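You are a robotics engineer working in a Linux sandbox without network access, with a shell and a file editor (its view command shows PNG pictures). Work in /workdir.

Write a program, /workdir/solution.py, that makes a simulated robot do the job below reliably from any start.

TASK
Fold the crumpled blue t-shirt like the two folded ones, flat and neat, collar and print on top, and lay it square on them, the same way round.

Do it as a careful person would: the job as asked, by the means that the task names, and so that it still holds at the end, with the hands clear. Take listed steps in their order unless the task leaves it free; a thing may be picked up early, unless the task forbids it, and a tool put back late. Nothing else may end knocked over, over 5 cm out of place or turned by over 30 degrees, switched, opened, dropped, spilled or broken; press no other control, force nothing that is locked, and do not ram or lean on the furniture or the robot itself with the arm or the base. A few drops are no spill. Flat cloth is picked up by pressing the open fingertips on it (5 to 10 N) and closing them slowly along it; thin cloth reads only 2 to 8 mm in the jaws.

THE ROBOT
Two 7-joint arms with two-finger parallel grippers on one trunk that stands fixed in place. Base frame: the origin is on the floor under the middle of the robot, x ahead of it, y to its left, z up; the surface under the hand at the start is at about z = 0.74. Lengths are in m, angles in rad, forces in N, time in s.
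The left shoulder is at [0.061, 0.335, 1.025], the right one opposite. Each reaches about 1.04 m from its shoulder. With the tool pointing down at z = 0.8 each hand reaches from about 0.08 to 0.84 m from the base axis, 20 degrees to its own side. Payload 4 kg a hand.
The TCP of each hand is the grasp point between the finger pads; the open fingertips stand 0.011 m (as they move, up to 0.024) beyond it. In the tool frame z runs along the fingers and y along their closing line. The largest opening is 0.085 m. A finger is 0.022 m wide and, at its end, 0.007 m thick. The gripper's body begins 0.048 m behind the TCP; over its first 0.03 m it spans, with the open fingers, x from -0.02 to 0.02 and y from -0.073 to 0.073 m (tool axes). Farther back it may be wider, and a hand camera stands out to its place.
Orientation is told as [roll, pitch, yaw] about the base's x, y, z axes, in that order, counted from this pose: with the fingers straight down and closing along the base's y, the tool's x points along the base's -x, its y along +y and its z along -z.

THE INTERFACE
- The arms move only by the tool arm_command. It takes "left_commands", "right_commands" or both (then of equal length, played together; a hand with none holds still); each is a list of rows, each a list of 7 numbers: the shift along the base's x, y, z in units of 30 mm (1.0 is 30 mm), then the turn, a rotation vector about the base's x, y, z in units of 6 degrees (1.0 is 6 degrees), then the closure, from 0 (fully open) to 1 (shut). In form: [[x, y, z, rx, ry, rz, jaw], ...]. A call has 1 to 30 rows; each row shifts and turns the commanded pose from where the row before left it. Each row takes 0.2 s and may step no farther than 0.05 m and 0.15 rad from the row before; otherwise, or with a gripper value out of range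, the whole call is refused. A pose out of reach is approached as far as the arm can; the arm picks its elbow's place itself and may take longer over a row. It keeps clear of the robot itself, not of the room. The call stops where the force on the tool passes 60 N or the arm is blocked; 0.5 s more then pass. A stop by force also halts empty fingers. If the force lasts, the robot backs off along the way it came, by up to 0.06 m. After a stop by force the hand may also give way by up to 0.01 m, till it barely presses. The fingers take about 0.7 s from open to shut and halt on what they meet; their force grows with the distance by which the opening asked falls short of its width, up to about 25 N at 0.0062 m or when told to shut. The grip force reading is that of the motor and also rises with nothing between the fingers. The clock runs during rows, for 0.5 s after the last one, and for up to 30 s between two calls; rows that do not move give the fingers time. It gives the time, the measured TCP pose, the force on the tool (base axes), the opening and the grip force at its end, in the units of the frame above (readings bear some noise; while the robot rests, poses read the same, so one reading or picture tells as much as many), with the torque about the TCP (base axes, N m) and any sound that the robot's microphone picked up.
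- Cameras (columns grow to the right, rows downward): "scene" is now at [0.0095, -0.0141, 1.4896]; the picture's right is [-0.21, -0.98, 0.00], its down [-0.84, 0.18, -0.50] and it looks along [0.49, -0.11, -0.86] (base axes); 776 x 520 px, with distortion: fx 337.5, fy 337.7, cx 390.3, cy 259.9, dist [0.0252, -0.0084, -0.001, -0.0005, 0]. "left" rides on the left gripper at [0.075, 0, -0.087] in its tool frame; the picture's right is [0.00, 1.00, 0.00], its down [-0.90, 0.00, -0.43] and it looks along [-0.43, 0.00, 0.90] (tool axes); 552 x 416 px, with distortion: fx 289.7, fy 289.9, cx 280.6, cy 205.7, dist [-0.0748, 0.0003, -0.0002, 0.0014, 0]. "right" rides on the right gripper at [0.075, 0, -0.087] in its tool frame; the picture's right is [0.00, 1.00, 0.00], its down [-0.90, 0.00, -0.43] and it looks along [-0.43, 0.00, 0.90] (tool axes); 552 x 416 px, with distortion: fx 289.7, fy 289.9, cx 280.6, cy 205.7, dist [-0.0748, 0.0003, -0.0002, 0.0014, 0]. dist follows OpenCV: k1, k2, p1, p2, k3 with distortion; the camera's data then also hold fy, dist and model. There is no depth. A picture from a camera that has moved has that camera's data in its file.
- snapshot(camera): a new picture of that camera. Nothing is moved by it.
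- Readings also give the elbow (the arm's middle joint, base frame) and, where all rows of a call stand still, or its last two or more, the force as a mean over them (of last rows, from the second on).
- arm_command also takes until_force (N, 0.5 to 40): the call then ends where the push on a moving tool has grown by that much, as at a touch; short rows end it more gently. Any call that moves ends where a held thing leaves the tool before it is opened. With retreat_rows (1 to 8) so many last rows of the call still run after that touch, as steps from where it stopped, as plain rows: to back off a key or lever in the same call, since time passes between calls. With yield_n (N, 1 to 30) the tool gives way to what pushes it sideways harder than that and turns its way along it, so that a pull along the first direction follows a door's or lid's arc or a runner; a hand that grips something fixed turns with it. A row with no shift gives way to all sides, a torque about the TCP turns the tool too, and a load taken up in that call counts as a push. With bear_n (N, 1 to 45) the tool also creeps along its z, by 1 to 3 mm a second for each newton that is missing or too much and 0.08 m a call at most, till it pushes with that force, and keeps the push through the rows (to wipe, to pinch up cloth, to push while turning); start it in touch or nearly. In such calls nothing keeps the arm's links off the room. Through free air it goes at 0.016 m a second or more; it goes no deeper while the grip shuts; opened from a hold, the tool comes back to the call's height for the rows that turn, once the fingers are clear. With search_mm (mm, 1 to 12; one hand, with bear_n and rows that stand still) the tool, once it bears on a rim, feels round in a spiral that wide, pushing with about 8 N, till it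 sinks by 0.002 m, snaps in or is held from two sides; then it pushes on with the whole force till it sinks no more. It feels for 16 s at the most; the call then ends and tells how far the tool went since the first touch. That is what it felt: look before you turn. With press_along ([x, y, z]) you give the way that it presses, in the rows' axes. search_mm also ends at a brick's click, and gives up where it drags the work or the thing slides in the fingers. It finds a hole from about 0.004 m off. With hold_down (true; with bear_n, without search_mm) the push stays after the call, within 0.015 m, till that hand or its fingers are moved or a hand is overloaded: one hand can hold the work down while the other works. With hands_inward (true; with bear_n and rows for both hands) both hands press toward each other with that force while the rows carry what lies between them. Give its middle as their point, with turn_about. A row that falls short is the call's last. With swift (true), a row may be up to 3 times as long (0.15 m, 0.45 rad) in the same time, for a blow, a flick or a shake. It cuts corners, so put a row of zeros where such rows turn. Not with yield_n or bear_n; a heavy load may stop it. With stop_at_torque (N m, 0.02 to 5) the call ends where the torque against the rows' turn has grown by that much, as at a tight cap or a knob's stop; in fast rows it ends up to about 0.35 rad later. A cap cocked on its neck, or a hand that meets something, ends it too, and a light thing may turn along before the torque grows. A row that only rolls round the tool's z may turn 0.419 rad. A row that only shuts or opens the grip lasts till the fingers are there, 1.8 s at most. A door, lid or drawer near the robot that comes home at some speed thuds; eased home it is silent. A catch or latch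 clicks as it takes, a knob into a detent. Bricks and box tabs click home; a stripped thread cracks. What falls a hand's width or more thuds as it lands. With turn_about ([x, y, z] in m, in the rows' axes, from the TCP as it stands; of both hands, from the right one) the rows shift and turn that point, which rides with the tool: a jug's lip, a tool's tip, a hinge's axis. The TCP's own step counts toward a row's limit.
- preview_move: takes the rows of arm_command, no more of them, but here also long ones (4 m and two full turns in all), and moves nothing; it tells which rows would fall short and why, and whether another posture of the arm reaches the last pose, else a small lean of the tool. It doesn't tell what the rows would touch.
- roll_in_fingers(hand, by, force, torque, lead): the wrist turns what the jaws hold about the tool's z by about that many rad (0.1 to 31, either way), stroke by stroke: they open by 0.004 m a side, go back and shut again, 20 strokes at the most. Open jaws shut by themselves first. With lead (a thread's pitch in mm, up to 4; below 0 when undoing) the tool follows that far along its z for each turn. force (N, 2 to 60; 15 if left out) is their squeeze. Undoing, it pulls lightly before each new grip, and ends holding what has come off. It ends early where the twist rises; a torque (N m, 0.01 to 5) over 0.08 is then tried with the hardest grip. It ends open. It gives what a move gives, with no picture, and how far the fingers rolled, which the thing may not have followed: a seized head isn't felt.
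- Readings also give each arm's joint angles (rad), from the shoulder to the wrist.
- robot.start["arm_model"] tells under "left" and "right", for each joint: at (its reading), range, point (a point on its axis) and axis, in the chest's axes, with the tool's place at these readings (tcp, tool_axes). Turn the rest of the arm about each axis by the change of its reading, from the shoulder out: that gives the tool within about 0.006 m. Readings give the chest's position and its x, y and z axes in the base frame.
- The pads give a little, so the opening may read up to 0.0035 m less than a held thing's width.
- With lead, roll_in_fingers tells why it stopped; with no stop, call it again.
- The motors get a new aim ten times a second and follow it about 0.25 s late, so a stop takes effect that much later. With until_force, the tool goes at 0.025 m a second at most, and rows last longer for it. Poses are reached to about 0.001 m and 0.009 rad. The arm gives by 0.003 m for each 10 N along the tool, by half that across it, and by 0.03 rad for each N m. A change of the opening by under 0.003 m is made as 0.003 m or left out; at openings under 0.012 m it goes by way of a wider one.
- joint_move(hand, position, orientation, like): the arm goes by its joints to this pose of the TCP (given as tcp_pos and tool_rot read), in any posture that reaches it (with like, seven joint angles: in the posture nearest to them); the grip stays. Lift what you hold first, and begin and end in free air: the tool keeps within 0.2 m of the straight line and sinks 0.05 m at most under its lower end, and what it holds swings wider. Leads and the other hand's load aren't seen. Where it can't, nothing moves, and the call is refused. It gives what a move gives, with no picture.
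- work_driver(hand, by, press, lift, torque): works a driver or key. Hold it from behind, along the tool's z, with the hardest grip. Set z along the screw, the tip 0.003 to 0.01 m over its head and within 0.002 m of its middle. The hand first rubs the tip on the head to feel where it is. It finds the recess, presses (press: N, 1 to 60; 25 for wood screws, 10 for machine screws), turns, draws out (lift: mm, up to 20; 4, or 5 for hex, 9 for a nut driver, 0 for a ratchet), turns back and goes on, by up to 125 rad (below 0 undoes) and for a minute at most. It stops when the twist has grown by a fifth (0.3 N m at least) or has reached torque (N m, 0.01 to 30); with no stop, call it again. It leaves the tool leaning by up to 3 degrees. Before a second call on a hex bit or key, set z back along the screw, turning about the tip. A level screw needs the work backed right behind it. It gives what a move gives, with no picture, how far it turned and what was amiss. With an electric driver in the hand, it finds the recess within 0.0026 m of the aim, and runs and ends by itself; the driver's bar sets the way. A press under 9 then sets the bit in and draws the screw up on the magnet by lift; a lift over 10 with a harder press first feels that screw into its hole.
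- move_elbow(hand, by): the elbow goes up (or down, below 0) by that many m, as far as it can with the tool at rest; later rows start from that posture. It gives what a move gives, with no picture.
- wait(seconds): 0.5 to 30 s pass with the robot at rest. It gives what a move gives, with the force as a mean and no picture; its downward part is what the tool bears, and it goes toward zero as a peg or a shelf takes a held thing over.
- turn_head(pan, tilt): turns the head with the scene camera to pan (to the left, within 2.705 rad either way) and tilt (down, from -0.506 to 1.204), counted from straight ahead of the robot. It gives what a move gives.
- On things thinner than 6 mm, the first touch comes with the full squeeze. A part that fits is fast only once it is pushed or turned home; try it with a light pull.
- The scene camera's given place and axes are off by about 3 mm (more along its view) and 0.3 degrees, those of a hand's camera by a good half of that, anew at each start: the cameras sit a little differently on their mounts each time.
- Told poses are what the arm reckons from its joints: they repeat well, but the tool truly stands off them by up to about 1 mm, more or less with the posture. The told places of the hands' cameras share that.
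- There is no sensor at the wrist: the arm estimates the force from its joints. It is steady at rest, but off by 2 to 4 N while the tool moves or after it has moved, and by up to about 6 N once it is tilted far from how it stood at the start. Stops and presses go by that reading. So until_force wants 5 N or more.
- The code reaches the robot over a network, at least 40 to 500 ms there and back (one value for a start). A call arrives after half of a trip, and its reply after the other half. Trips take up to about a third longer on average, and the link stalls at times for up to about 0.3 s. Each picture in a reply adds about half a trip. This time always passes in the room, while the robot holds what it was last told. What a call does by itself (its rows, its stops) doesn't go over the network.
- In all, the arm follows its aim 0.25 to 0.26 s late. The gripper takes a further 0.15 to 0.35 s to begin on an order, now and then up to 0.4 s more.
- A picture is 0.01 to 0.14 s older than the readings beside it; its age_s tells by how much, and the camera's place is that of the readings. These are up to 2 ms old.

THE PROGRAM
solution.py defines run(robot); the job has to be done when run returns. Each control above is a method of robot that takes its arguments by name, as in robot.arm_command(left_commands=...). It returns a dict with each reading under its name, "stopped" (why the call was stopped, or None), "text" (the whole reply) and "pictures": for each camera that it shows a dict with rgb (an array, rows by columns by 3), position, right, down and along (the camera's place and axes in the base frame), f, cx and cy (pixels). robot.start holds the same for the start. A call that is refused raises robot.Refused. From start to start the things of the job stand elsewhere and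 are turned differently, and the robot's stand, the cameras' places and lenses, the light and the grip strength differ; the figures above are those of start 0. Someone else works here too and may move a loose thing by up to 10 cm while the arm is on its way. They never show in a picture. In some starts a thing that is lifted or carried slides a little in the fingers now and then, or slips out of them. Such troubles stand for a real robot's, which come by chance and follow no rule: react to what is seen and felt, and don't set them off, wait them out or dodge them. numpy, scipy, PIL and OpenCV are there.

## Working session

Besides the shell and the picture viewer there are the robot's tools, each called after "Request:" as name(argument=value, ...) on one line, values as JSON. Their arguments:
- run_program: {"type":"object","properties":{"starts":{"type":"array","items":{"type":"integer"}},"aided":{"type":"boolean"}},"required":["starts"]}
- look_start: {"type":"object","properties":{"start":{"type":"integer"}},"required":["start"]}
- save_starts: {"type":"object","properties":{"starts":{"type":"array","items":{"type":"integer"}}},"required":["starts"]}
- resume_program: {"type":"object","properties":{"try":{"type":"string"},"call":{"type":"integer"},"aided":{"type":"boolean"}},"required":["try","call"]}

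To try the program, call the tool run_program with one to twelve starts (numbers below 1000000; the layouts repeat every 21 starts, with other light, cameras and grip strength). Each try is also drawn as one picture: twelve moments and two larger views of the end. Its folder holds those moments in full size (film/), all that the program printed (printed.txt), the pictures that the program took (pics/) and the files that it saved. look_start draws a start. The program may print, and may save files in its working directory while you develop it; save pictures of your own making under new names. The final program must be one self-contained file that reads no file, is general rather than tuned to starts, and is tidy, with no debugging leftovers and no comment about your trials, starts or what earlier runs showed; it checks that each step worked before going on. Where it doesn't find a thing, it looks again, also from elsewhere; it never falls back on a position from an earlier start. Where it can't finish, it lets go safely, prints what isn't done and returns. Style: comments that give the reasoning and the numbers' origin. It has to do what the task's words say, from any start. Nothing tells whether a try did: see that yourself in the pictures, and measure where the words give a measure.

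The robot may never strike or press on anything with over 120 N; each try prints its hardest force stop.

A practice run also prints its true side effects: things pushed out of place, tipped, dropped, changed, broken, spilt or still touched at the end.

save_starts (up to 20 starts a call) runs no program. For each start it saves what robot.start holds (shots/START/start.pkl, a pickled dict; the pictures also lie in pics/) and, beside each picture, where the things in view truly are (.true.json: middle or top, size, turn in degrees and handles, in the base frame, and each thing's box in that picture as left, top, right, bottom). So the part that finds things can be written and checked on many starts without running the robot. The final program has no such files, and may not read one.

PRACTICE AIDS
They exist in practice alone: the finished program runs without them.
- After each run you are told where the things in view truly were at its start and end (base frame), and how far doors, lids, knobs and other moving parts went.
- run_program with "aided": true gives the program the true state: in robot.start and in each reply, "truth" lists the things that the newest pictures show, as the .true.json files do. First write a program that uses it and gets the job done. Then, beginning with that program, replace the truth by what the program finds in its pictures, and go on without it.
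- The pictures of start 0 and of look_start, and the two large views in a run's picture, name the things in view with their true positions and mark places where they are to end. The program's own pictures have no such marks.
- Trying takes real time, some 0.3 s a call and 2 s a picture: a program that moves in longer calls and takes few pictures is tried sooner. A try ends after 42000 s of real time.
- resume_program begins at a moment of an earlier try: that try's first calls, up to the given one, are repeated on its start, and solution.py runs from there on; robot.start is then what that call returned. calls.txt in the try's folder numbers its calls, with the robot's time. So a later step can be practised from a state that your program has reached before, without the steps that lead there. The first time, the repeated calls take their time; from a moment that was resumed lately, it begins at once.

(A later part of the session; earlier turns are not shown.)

View /workdir/dev/m.jpg

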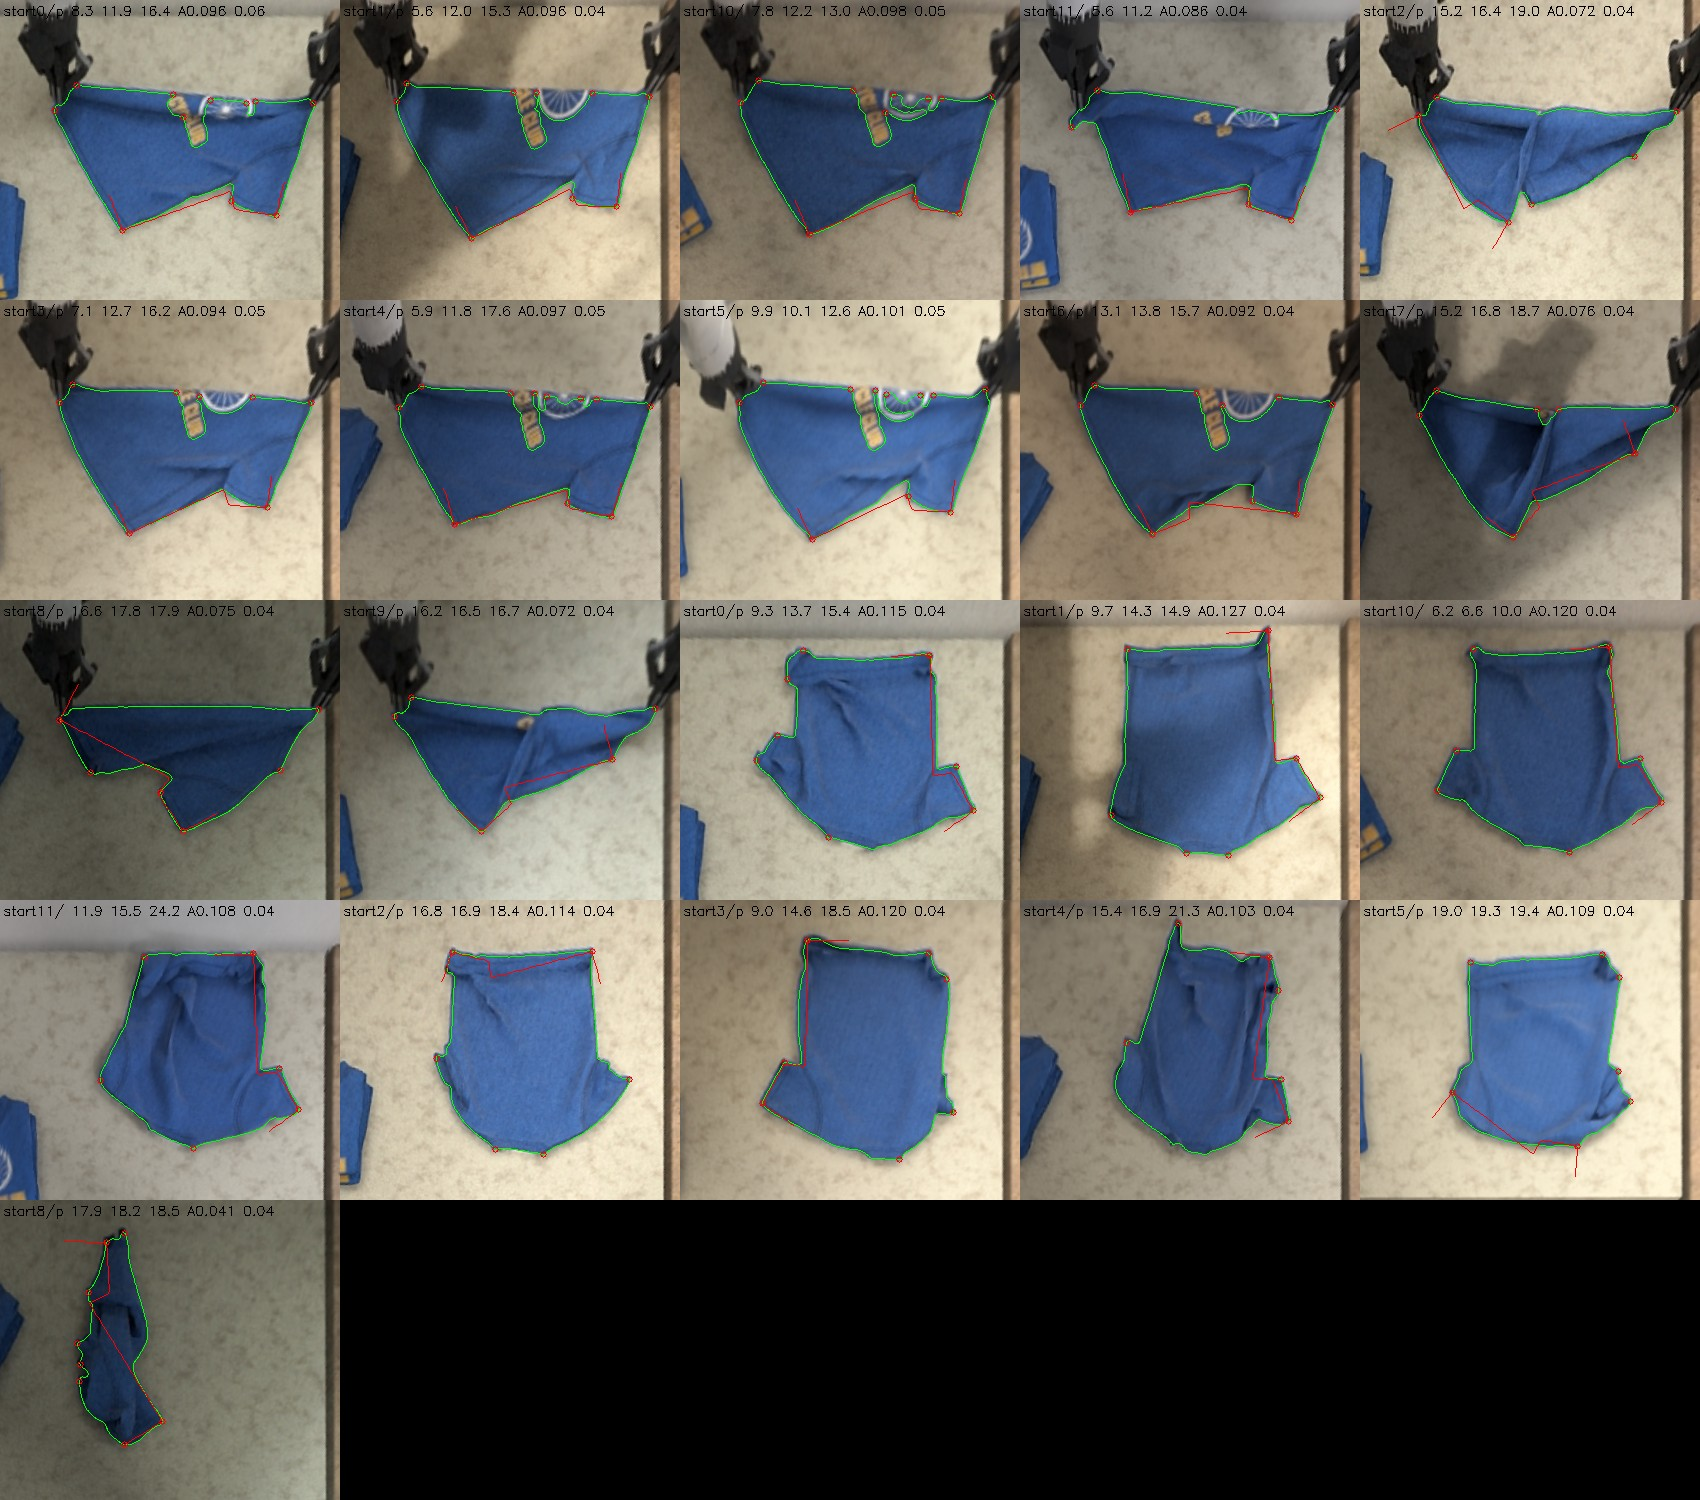

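```bash
cd /workdir; ls; ls dev; cat dev/lib1.py; cat dev/p1.py
```

```text
dev
pics
runs
shots
solution.py
start0
a.png
lib0.py
lib1.py
m.jpg
m1.jpg
m2.jpg
mont.py
p1.py
t1.py
top.log
tops.py
u.py
import time, os, pickle
import numpy as np, cv2
from scipy import ndimage as ndi
from scipy.spatial.transform import Rotation as Rot
HANDS=('left','right')
SH={'left':np.array([0.061,0.335,1.025]),'right':np.array([0.061,-0.335,1.025])}
DOWN=Rot.from_matrix(np.diag([-1.,1,-1]))
TIP=0.024; WRIST=0.3095+TIP; ZT=0.74
def unit(v): v=np.asarray(v,float); return v/np.linalg.norm(v)
def P(xy,z): return np.array([xy[0],xy[1],z],float)
def tool(az,tilt):
    z=np.array([np.sin(tilt)*np.cos(az),np.sin(tilt)*np.sin(az),-np.cos(tilt)])
    x=np.array([np.cos(tilt)*np.cos(az),np.cos(tilt)*np.sin(az),np.sin(tilt)])
    return Rot.from_matrix(np.stack([x,np.cross(z,x),z],1))
def radial(h,p): return np.arctan2(p[1]-SH[h][1],p[0]-SH[h][0])
def need_tilt(h,p,az,lo=0.0,reach=0.69):
    ts=np.arange(lo,1.9,0.02)
    z=np.stack([np.sin(ts)*np.cos(az),np.sin(ts)*np.sin(az),-np.cos(ts)],1)
    d=np.linalg.norm(np.asarray(p)-WRIST*z-SH[h],axis=1)
    ok=np.nonzero(d<reach)[0]
    return ts[ok[0]] if len(ok) else ts[np.argmin(d)]
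def easy(h,p,lo=0.0,az=None):
    az=radial(h,p) if az is None else az
    lo=max(lo,min(1.3,(p[2]-1.0)*3.0))
    return tool(az,need_tilt(h,p,az,lo))
def project(p,Q):
    Q=np.asarray(Q,float)-np.asarray(p['position'])
    z=Q@np.asarray(p['along']); x=Q@np.asarray(p['right'])/z; y=Q@np.asarray(p['down'])/z
    k1,k2,p1,p2,k3=p['dist']; r2=x*x+y*y
    g=1+k1*r2+k2*r2**2+k3*r2**3
    u=x*g+2*p1*x*y+p2*(r2+2*x*x); v=y*g+p1*(r2+2*y*y)+2*p2*x*y
    bad=(z<=0.01)|(r2>3)
    return np.where(bad,-1e4,u*p['f']+p['cx']),np.where(bad,-1e4,v*p['fy']+p['cy'])
X1,Y1,RES=1.25,0.52,0.002
GX,GY=np.meshgrid(np.arange(X1,0.10,-RES),np.arange(Y1,-0.52,-RES),indexing='ij')
def top(p,z=ZT):
    u,v=project(p,np.stack([GX,GY,np.full_like(GX,z)],-1))
    return cv2.remap(p['rgb'],u.astype('f4'),v.astype('f4'),cv2.INTER_LINEAR)
def blue(im):
    f=cv2.GaussianBlur(im.astype('f4'),(0,0),0.8)
    m=(f[...,2]>1.45*f[...,0]+4)&(f[...,2]>1.15*f[...,1])
    m=cv2.morphologyEx(m.astype('u1'),cv2.MORPH_OPEN,np.ones((3,3)))
    return ndi.binary_fill_holes(m)
def pts(m): return np.stack([GX[m],GY[m]],1)
class Bot:
    def __init__(s,robot):
        s.r=robot; s.last=robot.start; s.cmd={}
        s.jaw={h:1-robot.start[h+'_opening']/0.085 if robot.start[h+'_opening']>0.012 else 1.0 for h in HANDS}
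        for h in HANDS: s.sync(h)
        s.t0=time.time(); s.n=0
    def measured(s,h):
        R=Rot.from_euler('xyz',s.last[h+'_tool_rot'])*DOWN
        return np.array(s.last[h+'_tcp_pos'])+R.apply([0,0,TIP]),R
    def sync(s,h): s.cmd[h]=s.measured(h)
    def pos(s,h): return s.cmd[h][0].copy()
    def rot(s,h): return s.cmd[h][1]
    def truth(s,r=None):
        for t in (r or s.last).get('truth',[]) or []:
            if t.get('name')=='blue t-shirt': return t
    def log(s,tag):
        r=s.last
        print(f"#{s.n} [{time.time()-s.t0:.0f}s t={r['time_s']}] {tag} {r['stopped'] or ''}")
        for h in HANDS: print('    ',h[0],s.measured(h)[0].round(4),'err',((s.measured(h)[0]-s.cmd[h][0])*1000).round(0),'F',r[h+'_wrist_force'],'o',r[h+'_opening'],r[h+'_grasp_force'],'elb',np.round(r[h+'_elbow'],2),'q',np.round(r[h+'_joint angles'],1))
        for l in r['text'].split('\n'):
            if 'reach' in l or 'sound' in l or 'left the' in l: print('     !!',l)
        t=s.truth()
        if t: print('     T',t.get('own_corners'),t.get('neck'),t.get('lies_open'),t.get('top_z'))
    def go(s,left=None,right=None,speed=0.24,n=None,tag='',**kw):
        ways={h:w for h,w in (('left',left),('right',right)) if w is not None}
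        m=max(len(w) for w in ways.values()); full={}
        swift=speed>0.25
        for h,way in ways.items():
            cur=[s.pos(h),s.rot(h),s.jaw[h]]; full[h]=[cur]
            for i in range(m):
                w=list(way[i]) if i<len(way) else []
                w+= [None]*(3-len(w))
                if isinstance(w[1],str): w[1]=easy(h,w[0])
                cur=[c if v is None else v for c,v in zip(cur,w)]; cur[0]=np.asarray(cur[0],float); full[h].append(cur)
        rows={h:[] for h in ways}; poses={h:[] for h in ways}
        for i in range(m):
            k=1 if n is None else (n[i] or 1)
            for h in ways:
                (p,R,_),(q,Q,_)=full[h][i:i+2]; a=(Q*R.inv()).magnitude()
                if n is None or not n[i]: k=max(k,int(np.ceil((np.linalg.norm(q-p)+a*TIP)/(speed*0.2))),int(np.ceil(a/(0.3 if swift else 0.145))))
            for h in ways:
                (p,R,j),(q,Q,jj)=full[h][i:i+2]; rv=(Q*R.inv()).as_rotvec(); prev=p-R.apply([0,0,TIP])
                for t in np.arange(1,k+1)/k:
                    Rt=Rot.from_rotvec(rv*t)*R; pt=p+(q-p)*t; tcp=pt-Rt.apply([0,0,TIP])
                    rows[h].append([float(v) for v in (*((tcp-prev)/0.03),*(rv/k/np.radians(6)),np.clip(j+(jj-j)*t,0,1))]); poses[h].append((pt,Rt)); prev=tcp
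        if swift: kw['swift']=True
        N=len(next(iter(rows.values())))
        for a in range(0,N,30):
            s.last=s.r.arm_command(**{h+'_commands':r[a:a+30] for h,r in rows.items()},**kw); s.n+=1
            for h in ways: s.cmd[h]=poses[h][min(a+30,N)-1]; s.jaw[h]=rows[h][min(a+30,N)-1][6]
            s.log(f'go {tag} rows={N}')
            bad=[h for h in ways if s.last['stopped'] or np.linalg.norm(s.measured(h)[0]-s.cmd[h][0])>0.012]
            for h in bad: s.sync(h)
            if bad: return False
        return True
    def one(s,h,way,**kw): return s.go(**{h:way},**kw)
    def snap(s,c='scene'):
        r=s.r.snapshot(camera=c); s.n+=1; print(f'#{s.n} snap',c,f'{time.time()-s.t0:.0f}s'); s.seen=r
        return r['pictures'][c]
    def pinch(s,spots,opening=0.04,press=0.001,over=0.06,speed=0.6,pre=None,rows=4):
        j=1-opening/0.085; ways={};dn={}
        for h,(xy,R) in spots.items():
            R=R or easy(h,P(xy,ZT)); t=np.arccos(np.clip(-R.apply([0,0,1])[2],-1,1)); z=ZT+0.010*np.sin(t)-press
            ways[h]=[(P(xy,z+over),R,j),(P(xy,z+0.012),),(P(xy,z-0.001),),(P(xy,z-0.002),)]
            ways[h]+=[(P(xy,z-0.001*(k%2)+0.0002*k),None,j+(1-j)*(k+1)/rows) for k in range(rows)]+[(P(xy,z+0.001),),(P(xy,z-0.0002),)]
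        s.go(**ways,n=[0,1,1,1]+[1]*rows+[1,1],speed=speed,tag='pinch')
        return {h:s.last[h+'_opening'] for h in spots}
    def jm(s,h,p,R,like):
        s.last=s.r.joint_move(hand=h,position=[float(v) for v in p-R.apply([0,0,TIP])],orientation=[float(v) for v in (R*DOWN.inv()).as_euler('xyz')],like=like); s.sync(h); s.n+=1; s.log('jm '+h)
PARK={'left':np.array([0.33,0.26,1.10]),'right':np.array([0.36,-0.45,1.08])}
def park(h): return (PARK[h],tool(0,0.25),0.5)
def other(h): return 'left' if h=='right' else 'right'
def turn_hands(b):
    b.jm('right',*park('right')[:2],[-0.6,0.1,-0.5,1.9,0,1.2,0])
    b.jm('left',*park('left')[:2],[0.3,0.1,0,1.9,0,1.2,0])
def front_edge(pic,below):
    g=np.log(cv2.GaussianBlur(top(pic).astype('f4').mean(2),(0,0),1)+8)
    cols=np.abs(GY[0])<0.3
    d=np.median((g[:-4]-g[4:])[:,cols],axis=1); xs=GX[2:-2,0]
    i=np.nonzero((xs<below)&(d>0.15))[0][0]
    return xs[i+np.argmax(d[i:i+4])]
import time, os, pickle
import numpy as np, cv2
from scipy import ndimage as ndi, optimize
from scipy.spatial import cKDTree
from scipy.spatial.transform import Rotation as Rot
HANDS=('left','right')
ZT=0.74
def unit(v): v=np.asarray(v,float); return v/np.linalg.norm(v)
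def P(xy,z): return np.array([xy[0],xy[1],z],float)
def heading(v): return np.arctan2(v[1],v[0])
def toward(a): return np.array([np.cos(a),np.sin(a)])
def wrap(a): return (a+np.pi)%(2*np.pi)-np.pi
def perp(v): return np.array([-v[1],v[0]])
def project(p,Q):
    Q=np.asarray(Q,float)-np.asarray(p['position'])
    z=Q@np.asarray(p['along']); z=np.where(np.abs(z)<1e-6,1e-6,z); x=Q@np.asarray(p['right'])/z; y=Q@np.asarray(p['down'])/z
    k1,k2,p1,p2,k3=p['dist']; r2=x*x+y*y
    g=1+r2*(k1+r2*(k2+r2*k3))
    u=x*g+2*p1*x*y+p2*(r2+2*x*x); v=y*g+p1*(r2+2*y*y)+2*p2*x*y
    bad=(z<=0.01)|(r2>3)
    return np.where(bad,-1e4,u*p['f']+p['cx']),np.where(bad,-1e4,v*p['fy']+p['cy'])
X1,Y1,RES=1.25,0.52,0.002
GX,GY=np.meshgrid(np.arange(X1,0.10,-RES),np.arange(Y1,-0.52,-RES),indexing='ij')
def top(p,z=ZT):
    u,v=project(p,np.stack([GX,GY,np.full_like(GX,z)],-1))
    return cv2.remap(p['rgb'],u.astype('f4'),v.astype('f4'),cv2.INTER_LINEAR)
def colours(im):
    f=cv2.GaussianBlur(im.astype('f4'),(0,0),0.7); r,g,b=f[...,0],f[...,1],f[...,2]
    return (b>1.35*r+4)&(b>1.12*g)
def cloth(im):
    m=cv2.morphologyEx(colours(im).astype('u1'),cv2.MORPH_OPEN,np.ones((2,2)))
    return ndi.binary_fill_holes(cv2.morphologyEx(m,cv2.MORPH_CLOSE,cv2.getStructuringElement(cv2.MORPH_ELLIPSE,(5,5))))
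def pts(m): return np.stack([GX[m],GY[m]],1)
def resample(poly,step,closed=True):
    poly=np.asarray(poly,float)
    if closed: poly=np.vstack([poly,poly[:1]])
    s=np.r_[0,np.cumsum(np.linalg.norm(np.diff(poly,axis=0),axis=1))]
    t=np.arange(0,s[-1],step)
    return np.stack([np.interp(t,s,poly[:,0]),np.interp(t,s,poly[:,1])],1)
class Shape:
    def __init__(s,mask):
        s.mask=mask; s.points=pts(mask); s.centre=s.points.mean(0); s.area=mask.sum()*RES**2
        c=max(cv2.findContours(mask.astype('u1'),cv2.RETR_EXTERNAL,cv2.CHAIN_APPROX_NONE)[0],key=len)[:,0]
        c=ndi.gaussian_filter1d(np.stack([X1-RES*c[:,1],Y1-RES*c[:,0]],1),1.0,axis=0,mode='wrap')
        if np.sum(c[:,0]*np.roll(c[:,1],-1)-c[:,1]*np.roll(c[:,0],-1))<0: c=c[::-1]
        s.edge=resample(c,RES); s.tree=cKDTree(s.edge)
    def corners(s,arm=0.026,widest=2.5):
        k=int(arm/RES); a=np.roll(s.edge,k,0)-s.edge; b=np.roll(s.edge,-k,0)-s.edge
        ang=(np.arctan2(a[:,1],a[:,0])-np.arctan2(b[:,1],b[:,0]))%(2*np.pi)
        out=[]
        for i in np.nonzero((ang<=ndi.minimum_filter1d(ang,2*k-1,mode='wrap'))&(ang<widest))[0]:
            out.append((s.edge[i],toward(heading(b[i])+ang[i]/2),ang[i]))
        return out
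    def gap(s,q): return s.tree.query(q)[0]
HEM,PIT,CUFF,SLEEVE,SHOULDER,NECK,NAPE=np.array([(0,0.155),(0.25,0.155),(0.245,0.195),(0.325,0.238),(0.40,0.125),(0.437,0.05),(0.425,0)])
HALF=np.array([(0,0),HEM,PIT,CUFF,SLEEVE,SHOULDER,NECK,NAPE])
SIDE=resample([HEM-[0,0.08],HEM,PIT,CUFF,SLEEVE,SLEEVE+0.6*(SHOULDER-SLEEVE)],0.008,False)
def cplx(p): p=np.asarray(p); return p[...,0]+1j*p[...,1]
def real(z): return np.stack([z.real,z.imag],-1)
def find_sides(shape):
    cs=shape.corners(); out=[]; span=np.linalg.norm(SLEEVE-HEM)
    for hem in cs:
        for sl in cs:
            if not 0.8<np.linalg.norm(hem[0]-sl[0])/span<1.12: continue
            for flip in (1,-1):
                t,a,b=cplx(SIDE*[1,flip]),cplx(HEM*[1,flip]),cplx(SLEEVE*[1,flip])
                k=(cplx(sl[0])-cplx(hem[0]))/(b-a)
                q=real((t-a)*k+cplx(hem[0])); mid=real(((0.2+0j)-a)*k+cplx(hem[0]))
                if (mid-hem[0])@hem[1]<0: continue
                d=np.minimum(shape.gap(q),0.03)
                out.append((float(np.sqrt(np.mean(d**2))),hem,sl,flip,float(np.angle(k)),abs(k),q))
    return sorted(out,key=lambda o:o[0])
```

```bash
cd /workdir; diff <(cat dev/lib1.py) <(head -n $(wc -l < dev/lib1.py) solution.py) && tail -n +$(( $(wc -l < dev/lib1.py) + 1 )) solution.py; cat dev/t1.py; cat dev/u.py; cat dev/mont.py dev/tops.py; ls runs
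```

```text
def run(robot):
    b=Bot(robot); k=int(os.getcwd().split('start')[-1])
    pile=[t for t in robot.start['truth'] if t['name'].startswith('folded')][0]
    pc=np.array(pile['centre'][:2])
    def shirt(pic):
        m=blue(top(pic)); m&=np.hypot(GX-pc[0]-0.02,GY-pc[1]-0.005)>0.10
        lab,n=ndi.label(m); best=None
        for i in range(1,n+1):
            q=pts(lab==i)
            if np.linalg.norm(q.mean(0)-pc)>0.15 and (best is None or len(q)>len(best)): best=q
        return best
    q=shirt(robot.start['pictures']['scene']); c=q.mean(0); x0=front_edge(robot.start['pictures']['scene'],c[0])
    turn_hands(b)
    robot.turn_head(pan=-0.2,tilt=0.85); b.n+=1
    xm=max(x0+0.17,0.45)
    T=b.truth(robot.start); nk=np.array(T['neck'][:2])
    g=nk+0.02*unit(nk-c)
    b.pinch({'right':(g,None)})
    b.one('right',[(b.pos('right')+[0,0,0.1],),((xm,-0.03,1.25),'e'),((xm,-0.04,1.24),),((xm,-0.12,1.14),'e'),((xm,-0.41,0.90),'e')],tag='hang',speed=0.4)
    q=shirt(b.snap()); tip=q[np.argmax(q[:,1])]; near=q[np.linalg.norm(q-tip,axis=1)<0.03].mean(0)
    print('tip',tip,near)
    b.pinch({'left':(near,None)})
    d=np.linalg.norm(b.pos('left')-b.pos('right')); print('chord',d)
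    d=0.47; xa=max(x0+0.02,0.30)
    def both(x,z,d,y=-0.2): return ((x,y+d/2,z),'e'),((x,y-d/2,z),'e')
    def two(seq,**kw):
        w=[both(*a) for a in seq]; return b.go(left=[a[0] for a in w],right=[a[1] for a in w],**kw)
    two([(xa+0.03,1.12,d),(xa+0.04,1.04,d),(xa+0.37,0.80,d)],tag='diag',speed=0.3)
    b.snap()
    T=b.truth(b.seen); oc=np.array(T['own_corners'])[:,:2]; A=b.pos('left')[:2]
    i=int(np.argmax(np.linalg.norm(oc[:2]-A,axis=1))); B=oc[i]; cen=np.array(T['centre'][:2])
    b.one('right',[(b.pos('right')+[0,0,-0.03],),(b.pos('right')+[0,0,-0.032],None,0.45),(b.pos('right')+[0,0,-0.03],),(b.pos('right')+[0,0,-0.028],),(b.pos('right')+[-0.02,-0.02,0.08],)],n=[1,1,1,1,0],speed=0.5,tag='let go')
    b.pinch({'right':(B+0.018*unit(cen-B),None)})
    d=0.27
    two([(xa+0.1,1.0,0.25),(xa+0.04,1.26,d)],tag='hem',speed=0.4)
    b.snap()
    if k%2:
        two([(xa+0.14,1.30,d),(xa+0.02,1.26,d),(xa+0.14,1.30,d),(xa+0.02,1.26,d)],tag='shake',speed=0.74)
        b.snap()
    xe=min(xa+0.52,x0+0.62,0.93)
    two([(xa+0.03,1.19,d),(xe-0.08,0.80,d),(xe,0.76,d)],tag='lay',speed=0.3)
    b.go(**{h:[(b.pos(h)+[0,0,0.001],None,0.45),(b.pos(h)+[0,0,0.002],),(b.pos(h)+[0,0,0.003],),(b.pos(h)+[0,0,0.08],),park(h)] for h in HANDS},n=[1,1,1,0,0],speed=0.6,tag='let go')
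    b.snap()
    b.one('right',[((xe-0.3,-0.2,1.12),tool(0,0.44))],speed=0.6)
    b.snap('right')
import sys,glob; sys.path.insert(0,'dev')
from p1 import *
from u import loadpic
ims=[]
fs=[]
for d in sorted(glob.glob('runs/005*')):
    g=sorted(glob.glob(d+'/pics/*scene.png'))
    fs+=g[2:3]
for d in sorted(glob.glob('runs/005*')):
    g=sorted(glob.glob(d+'/pics/*scene.png'))
    if len(g)>4: fs+=g[-1:]
def px(q): return np.stack([(Y1-q[...,1])/RES,(X1-q[...,0])/RES],-1).round().astype(int)
for f in fs:
    p=loadpic(f[:-4]); t=time.time(); im=top(p,ZT+0.003); m=cloth(im)
    lab,n=ndi.label(m); best=max((lab==i for i in range(1,n+1) if pts(lab==i).mean(0)[1]<0.05),key=lambda k:k.sum())
    s=Shape(best); r=find_sides(s); t=time.time()-t
    im=im[:,:,::-1].copy()
    cv2.polylines(im,[px(s.edge)],True,(0,255,0),1)
    for c in s.corners(): cv2.circle(im,tuple(px(c[0])),3,(0,0,255),1)
    if r: cv2.polylines(im,[px(r[0][-1])],False,(0,0,255),1)
    cx=int(px(s.centre)[1]); im=im[max(cx-150,0):max(cx-150,0)+300,180:]
    cv2.putText(im,f[9:17]+' '+' '.join(f'{o[0]*1000:.1f}' for o in r[:3])+f' A{s.area:.3f} {t:.2f}',(3,15),0,0.45,(0,0,0),1); ims.append(im)
while len(ims)%5: ims.append(ims[0]*0)
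cv2.imwrite('dev/m.jpg',np.vstack([np.hstack(ims[i:i+5]) for i in range(0,len(ims),5)]),[1,90])
import pickle, cv2, numpy as np, json
def project(p,P):
    P=np.asarray(P,float)-np.asarray(p['position'])
    z=P@np.asarray(p['along']); x=P@np.asarray(p['right'])/z; y=P@np.asarray(p['down'])/z
    k1,k2,p1,p2,k3=p['dist']; r2=x*x+y*y
    g=1+k1*r2+k2*r2**2+k3*r2**3
    u=x*g+2*p1*x*y+p2*(r2+2*x*x); v=y*g+p1*(r2+2*y*y)+2*p2*x*y
    bad=(z<=0.01)|(r2>3)
    return np.where(bad,-1e4,u*p['f']+p['cx']),np.where(bad,-1e4,v*p['fy']+p['cy'])
def top(p,z=0.74,x0=0.05,x1=1.1,y0=-0.65,y1=0.75,res=0.002):
    xs=np.arange(x1,x0,-res); ys=np.arange(y1,y0,-res)
    X,Y=np.meshgrid(xs,ys,indexing='ij')
    u,v=project(p,np.stack([X,Y,np.full_like(X,z)],-1))
    return cv2.remap(p['rgb'],u.astype('f4'),v.astype('f4'),cv2.INTER_CUBIC)
def grid(im,x1,y1,res,step=0.1):
    im=im.copy()
    for x in np.arange(-1,2,step):
        r=int(round((x1-x)/res))
        if 0<=r<im.shape[0]: cv2.line(im,(0,r),(8,r),(0,0,255),1); cv2.putText(im,f'{x:.1f}',(10,r+4),0,0.35,(0,0,255),1)
    for y in np.arange(-1,2,step):
        c=int(round((y1-y)/res))
        if 0<=c<im.shape[1]: cv2.line(im,(c,0),(c,8),(0,0,255),1); cv2.putText(im,f'{y:.1f}',(c-10,20),0,0.35,(0,0,255),1)
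    return im
def loadpic(base):
    p=json.load(open(base+'.json')); p['rgb']=cv2.imread(base+'.png')[:,:,::-1].copy()
    for k in ('position','right','down','along'): p[k]=np.array(p[k])
    return p
import sys,glob,cv2,numpy as np
# usage: mont.py cols scale files...
cols=int(sys.argv[1]); sc=float(sys.argv[2]); fs=sys.argv[3:]
ims=[]
for f in fs:
    im=cv2.imread(f); im=cv2.resize(im,None,fx=sc,fy=sc,interpolation=cv2.INTER_AREA if sc<1 else cv2.INTER_CUBIC)
    cv2.putText(im,f.replace('runs/','').replace('pics/',''),(4,14),0,0.45,(0,0,255),1); ims.append(im)
H=max(i.shape[0] for i in ims); W=max(i.shape[1] for i in ims); R=(len(ims)+cols-1)//cols
out=np.zeros((H*R,W*cols,3),'u1')
for k,i in enumerate(ims): out[k//cols*H:k//cols*H+i.shape[0],k%cols*W:k%cols*W+i.shape[1]]=i
cv2.imwrite('dev/m.jpg',out,[1,88])
import sys; sys.path.insert(0,'dev')
from u import *
# tops.py cols res x0 x1 y0 y1 z files
cols=int(sys.argv[1]); res,x0,x1,y0,y1,z=map(float,sys.argv[2:8]); ims=[]
for f in sys.argv[8:]:
    p=loadpic(f[:-4]); im=top(p,z,x0,x1,y0,y1,res)[:,:,::-1].copy()
    g=np.percentile(im,95); im=np.clip((im/g)**0.8*235,0,255).astype('u1')
    im=grid(im,x1,y1,res); cv2.putText(im,f.replace('runs/','').replace('pics/',''),(40,im.shape[0]-6),0,0.45,(0,0,255),1); ims.append(im)
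while len(ims)%cols: ims.append(ims[0]*0)
cv2.imwrite('dev/m.jpg',np.vstack([np.hstack(ims[i:i+cols]) for i in range(0,len(ims),cols)]),[1,90])
002_start0
003_start0
003_start2
003_start3
003_start5
004_start0
004_start4
005_start0
005_start1
005_start10
005_start11
005_start2
005_start3
005_start4
005_start5
005_start6
005_start7
005_start8
005_start9
```

View /workdir/start0/pics/000_scene.png

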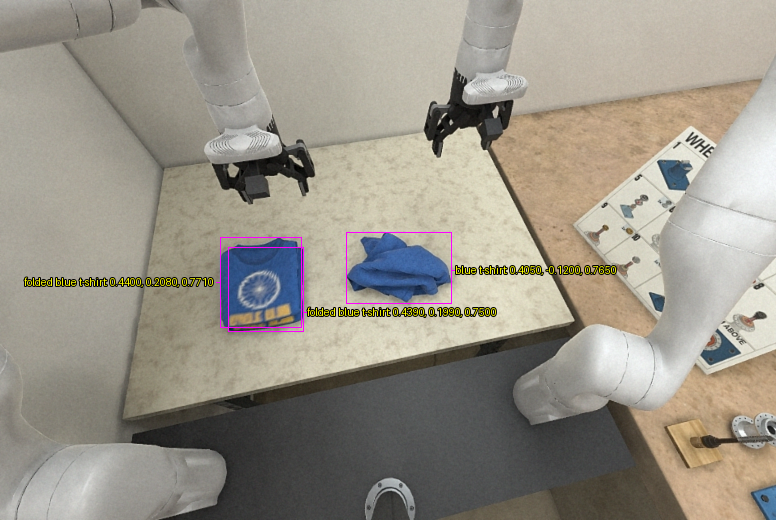

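```bash
cd /workdir; python3 dev/t1.py; pkill top; cat runs/005_start0/printed.txt | head -120; cat runs/005_start0/calls.txt
```

```text
#1 [13s t=6.5] jm right 
     l [0.4497 0.0962 1.0098] err [0. 0. 0.] F [-0.1, -0.4, 0.1] o 0.085 0.1 elb [0.22 0.3  1.41] q [ 0.2  0.4 -0.5  1.4  0.2  1.3  2.4]
     r [ 0.3598 -0.4499  1.0798] err [0. 0. 0.] F [2.3, 2.2, 3.1] o 0.085 0.0 elb [ 0.01 -0.29  1.44] q [-0.7 -0.2 -0.2  1.8 -0.2  1.2  0.6]
     T [[0.338, -0.109, 0.742], [0.399, -0.144, 0.767], [0.397, -0.037, 0.741], [0.37, -0.192, 0.741]] [0.487, -0.061, 0.741] 0.21 0.813
#2 [31s t=15.4] jm left 
     l [0.3294 0.2601 1.0997] err [0. 0. 0.] F [-0.5, 0.4, 0.4] o 0.085 0.1 elb [-0.05  0.37  1.43] q [ 0.3 -0.3 -0.   1.9  0.1  1.3 -0.3]
     r [ 0.3599 -0.4498  1.0797] err [ 0.  0. -0.] F [-0.2, 1.2, 1.1] o 0.085 0.0 elb [ 0.01 -0.29  1.44] q [-0.7 -0.2 -0.2  1.8 -0.2  1.2  0.6]
     T [[0.338, -0.109, 0.742], [0.399, -0.144, 0.767], [0.397, -0.037, 0.741], [0.37, -0.192, 0.741]] [0.487, -0.061, 0.741] 0.21 0.813
#4 [399s t=26.1] go pinch rows=14 
     l [0.3294 0.2601 1.0997] err [-0.  0. -0.] F [-0.3, 0.1, -0.4] o 0.085 0.0 elb [-0.05  0.37  1.43] q [ 0.3 -0.3 -0.   1.9  0.1  1.3 -0.3]
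     r [ 0.5043 -0.0473  0.7425] err [2. 1. 4.] F [1.9, 1.7, 7.2] o 0.0031 5.6 elb [ 0.37 -0.24  1.29] q [ 0.3  0.9 -0.4  1.5  0.5  0.8 -0.4]
     T [[0.338, -0.109, 0.742], [0.4, -0.144, 0.767], [0.396, -0.036, 0.741], [0.37, -0.192, 0.741]] [0.481, -0.05, 0.742] 0.2 0.813
#5 [640s t=30.9] go hang rows=16 
     l [0.3295 0.2601 1.0996] err [ 0.  0. -0.] F [-0.5, -0.6, -0.5] o 0.085 0.2 elb [-0.05  0.37  1.43] q [ 0.3 -0.3 -0.   1.9  0.1  1.3 -0.3]
     r [ 0.4509 -0.409   0.9007] err [1. 1. 1.] F [0.6, 0.0, 1.3] o 0.0027 5.1 elb [ 0.2  -0.4   1.42] q [-0.4  0.4 -0.3  1.8  0.1  1.  -0.1]
     T [[0.401, -0.045, 0.748], [0.371, -0.094, 0.742], [0.375, -0.284, 0.8], [0.488, -0.21, 0.749]] [0.462, -0.407, 0.858] 0.31 0.913
#6 snap scene 658s
tip [ 0.394 -0.036] [ 0.40156589 -0.05147287]
#7 [900s t=36.7] go pinch rows=13 
     l [ 0.4025 -0.0533  0.7419] err [ 1. -2.  3.] F [-1.1, 0.1, 5.9] o 0.0035 25.1 elb [0.31 0.14 1.3 ] q [ 0.7  0.8 -0.3  1.6  0.3  0.7 -0.2]
     r [ 0.4508 -0.409   0.9007] err [1. 1. 1.] F [1.7, 1.4, 2.3] o 0.0027 5.0 elb [ 0.2  -0.4   1.42] q [-0.4  0.4 -0.3  1.8  0.1  1.  -0.1]
     T [[0.4, -0.049, 0.746], [0.382, -0.087, 0.742], [0.38, -0.276, 0.805], [0.491, -0.209, 0.749]] [0.462, -0.405, 0.859] 0.3 0.913
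chord 0.3960719720521539
#8 [1080s t=40.9] go diag rows=16 
     l [0.6706 0.0339 0.8001] err [ 1. -1.  0.] F [0.5, -1.8, -0.2] o 0.0031 25.3 elb [0.41 0.19 1.21] q [ 0.4  1.1 -0.2  0.7  0.2  1.3 -0.1]
     r [ 0.6723 -0.4327  0.8006] err [2. 2. 1.] F [2.1, 3.3, 0.7] o 0.0035 5.9 elb [ 0.39 -0.43  1.27] q [-0.3  1.  -0.2  1.1  0.2  1.1 -0.1]
     T [[0.666, 0.037, 0.804], [0.466, -0.082, 0.742], [0.5, -0.391, 0.751], [0.552, -0.168, 0.741]] [0.657, -0.403, 0.764] 0.54 0.822
#9 snap scene 1097s
#10 [1214s t=44.2] go let go rows=6 
     l [0.6703 0.0352 0.8001] err [0. 0. 0.] F [0.5, 0.6, -0.8] o 0.0031 24.8 elb [0.41 0.19 1.21] q [ 0.4  1.1 -0.2  0.7  0.2  1.3 -0.1]
     r [ 0.6499 -0.4548  0.8785] err [-0.  0. -1.] F [3.4, 2.1, 2.5] o 0.0468 0.1 elb [ 0.35 -0.44  1.31] q [-0.3  0.8 -0.3  1.1  0.2  1.3 -0.1]
     T [[0.666, 0.038, 0.804], [0.462, -0.067, 0.742], [0.513, -0.383, 0.751], [0.551, -0.153, 0.741]] [0.676, -0.374, 0.742] 0.6 0.822
#11 [1459s t=49.1] go pinch rows=13 
     l [0.6702 0.0348 0.8002] err [ 0. -0.  0.] F [-0.1, 1.1, -0.4] o 0.0031 24.7 elb [0.41 0.19 1.21] q [ 0.4  1.1 -0.2  0.7  0.2  1.3 -0.1]
     r [ 0.4801 -0.0911  0.742 ] err [0. 2. 3.] F [2.6, 0.6, 8.8] o 0.0031 24.7 elb [ 0.35 -0.25  1.31] q [ 0.3  0.8 -0.4  1.7  0.4  0.7 -0.3]
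     T [[0.666, 0.038, 0.804], [0.476, -0.081, 0.741], [0.508, -0.382, 0.751], [0.548, -0.15, 0.741]] [0.675, -0.372, 0.742] 0.59 0.822
#12 [1578s t=51.8] go hem rows=9 
     l [ 0.3406 -0.065   1.26  ] err [ 1. -0.  0.] F [1.8, -2.6, -1.6] o 0.0031 24.9 elb [0.01 0.36 1.44] q [ 0.5 -0.1 -0.4  1.5 -0.2  1.   0.1]
     r [ 0.3391 -0.3336  1.2596] err [-1.  1. -0.] F [-0.6, 2.0, 2.2] o 0.0031 25.2 elb [-0.17 -0.26  1.37] q [-0.3 -0.6 -0.   1.8 -0.2  1.2  0.3]
     T [[0.338, -0.06, 1.259], [0.357, -0.324, 1.251], [0.362, -0.379, 0.955], [0.36, -0.068, 1.0]] [0.378, -0.199, 0.902] 0.18 1.288
#13 snap scene 1600s
#14 [1927s t=56.2] go lay rows=14 
     l [ 0.8088 -0.066   0.7604] err [ 1. -1.  0.] F [-0.7, -1.2, 0.6] o 0.0031 25.1 elb [0.42 0.17 1.17] q [ 0.4  1.2 -0.1  0.7  0.2  0.7 -0.1]
     r [ 0.8086 -0.3343  0.7595] err [ 1.  1. -1.] F [2.7, 2.7, 1.5] o 0.0031 24.6 elb [ 0.45 -0.37  1.19] q [-0.1  1.2 -0.2  0.7  0.2  1.  -0.1]
     T [[0.804, -0.063, 0.761], [0.813, -0.322, 0.751], [0.538, -0.419, 0.745], [0.629, 0.002, 0.766]] [0.483, -0.181, 0.742] 0.75 0.786
#15 [2058s t=60.3] go let go rows=10 
     l [0.3317 0.2597 1.1011] err [ 2. -0.  1.] F [0.3, 0.1, -0.1] o 0.0437 0.1 elb [-0.04  0.37  1.43] q [ 0.3 -0.3 -0.   1.9  0.1  1.3 -0.4]
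     r [ 0.3603 -0.4507  1.0802] err [ 0. -1.  0.] F [1.0, 0.9, 0.2] o 0.0437 0.2 elb [ 0.01 -0.29  1.44] q [-0.8 -0.1 -0.2  1.8 -0.2  1.2  0.6]
     T [[0.808, -0.052, 0.747], [0.808, -0.321, 0.75], [0.541, -0.419, 0.745], [0.628, 0.002, 0.766]] [0.483, -0.182, 0.742] 0.76 0.774
#16 snap scene 2063s
#17 [2077s t=63.7] go  rows=3 
     l [0.3318 0.2594 1.101 ] err [ 2. -1.  1.] F [0.3, 0.3, 0.6] o 0.0437 0.1 elb [-0.04  0.37  1.43] q [ 0.3 -0.3 -0.   1.9  0.1  1.3 -0.4]
     r [ 0.5072 -0.2024  1.1198] err [-1. -2. -0.] F [1.3, 2.0, 1.2] o 0.0437 0.1 elb [ 0.09 -0.35  1.44] q [-0.4  0.1 -0.9  1.6  0.3  1.1 -0.5]
     T [[0.808, -0.052, 0.747], [0.808, -0.321, 0.75], [0.541, -0.419, 0.745], [0.628, 0.002, 0.766]] [0.483, -0.182, 0.742] 0.76 0.774
#18 snap right 2080s
1 6.5 s joint_move
2 15.4 s joint_move
3 16.9 s turn_head
4 26.1 s arm_command
5 30.9 s arm_command
6 31.2 s snapshot
7 36.7 s arm_command
8 40.9 s arm_command
9 41.2 s snapshot
10 44.2 s arm_command
11 49.1 s arm_command
12 51.8 s arm_command
13 52.1 s snapshot
14 56.2 s arm_command
15 60.3 s arm_command
16 60.7 s snapshot
17 63.7 s arm_command
18 64.1 s snapshot
```

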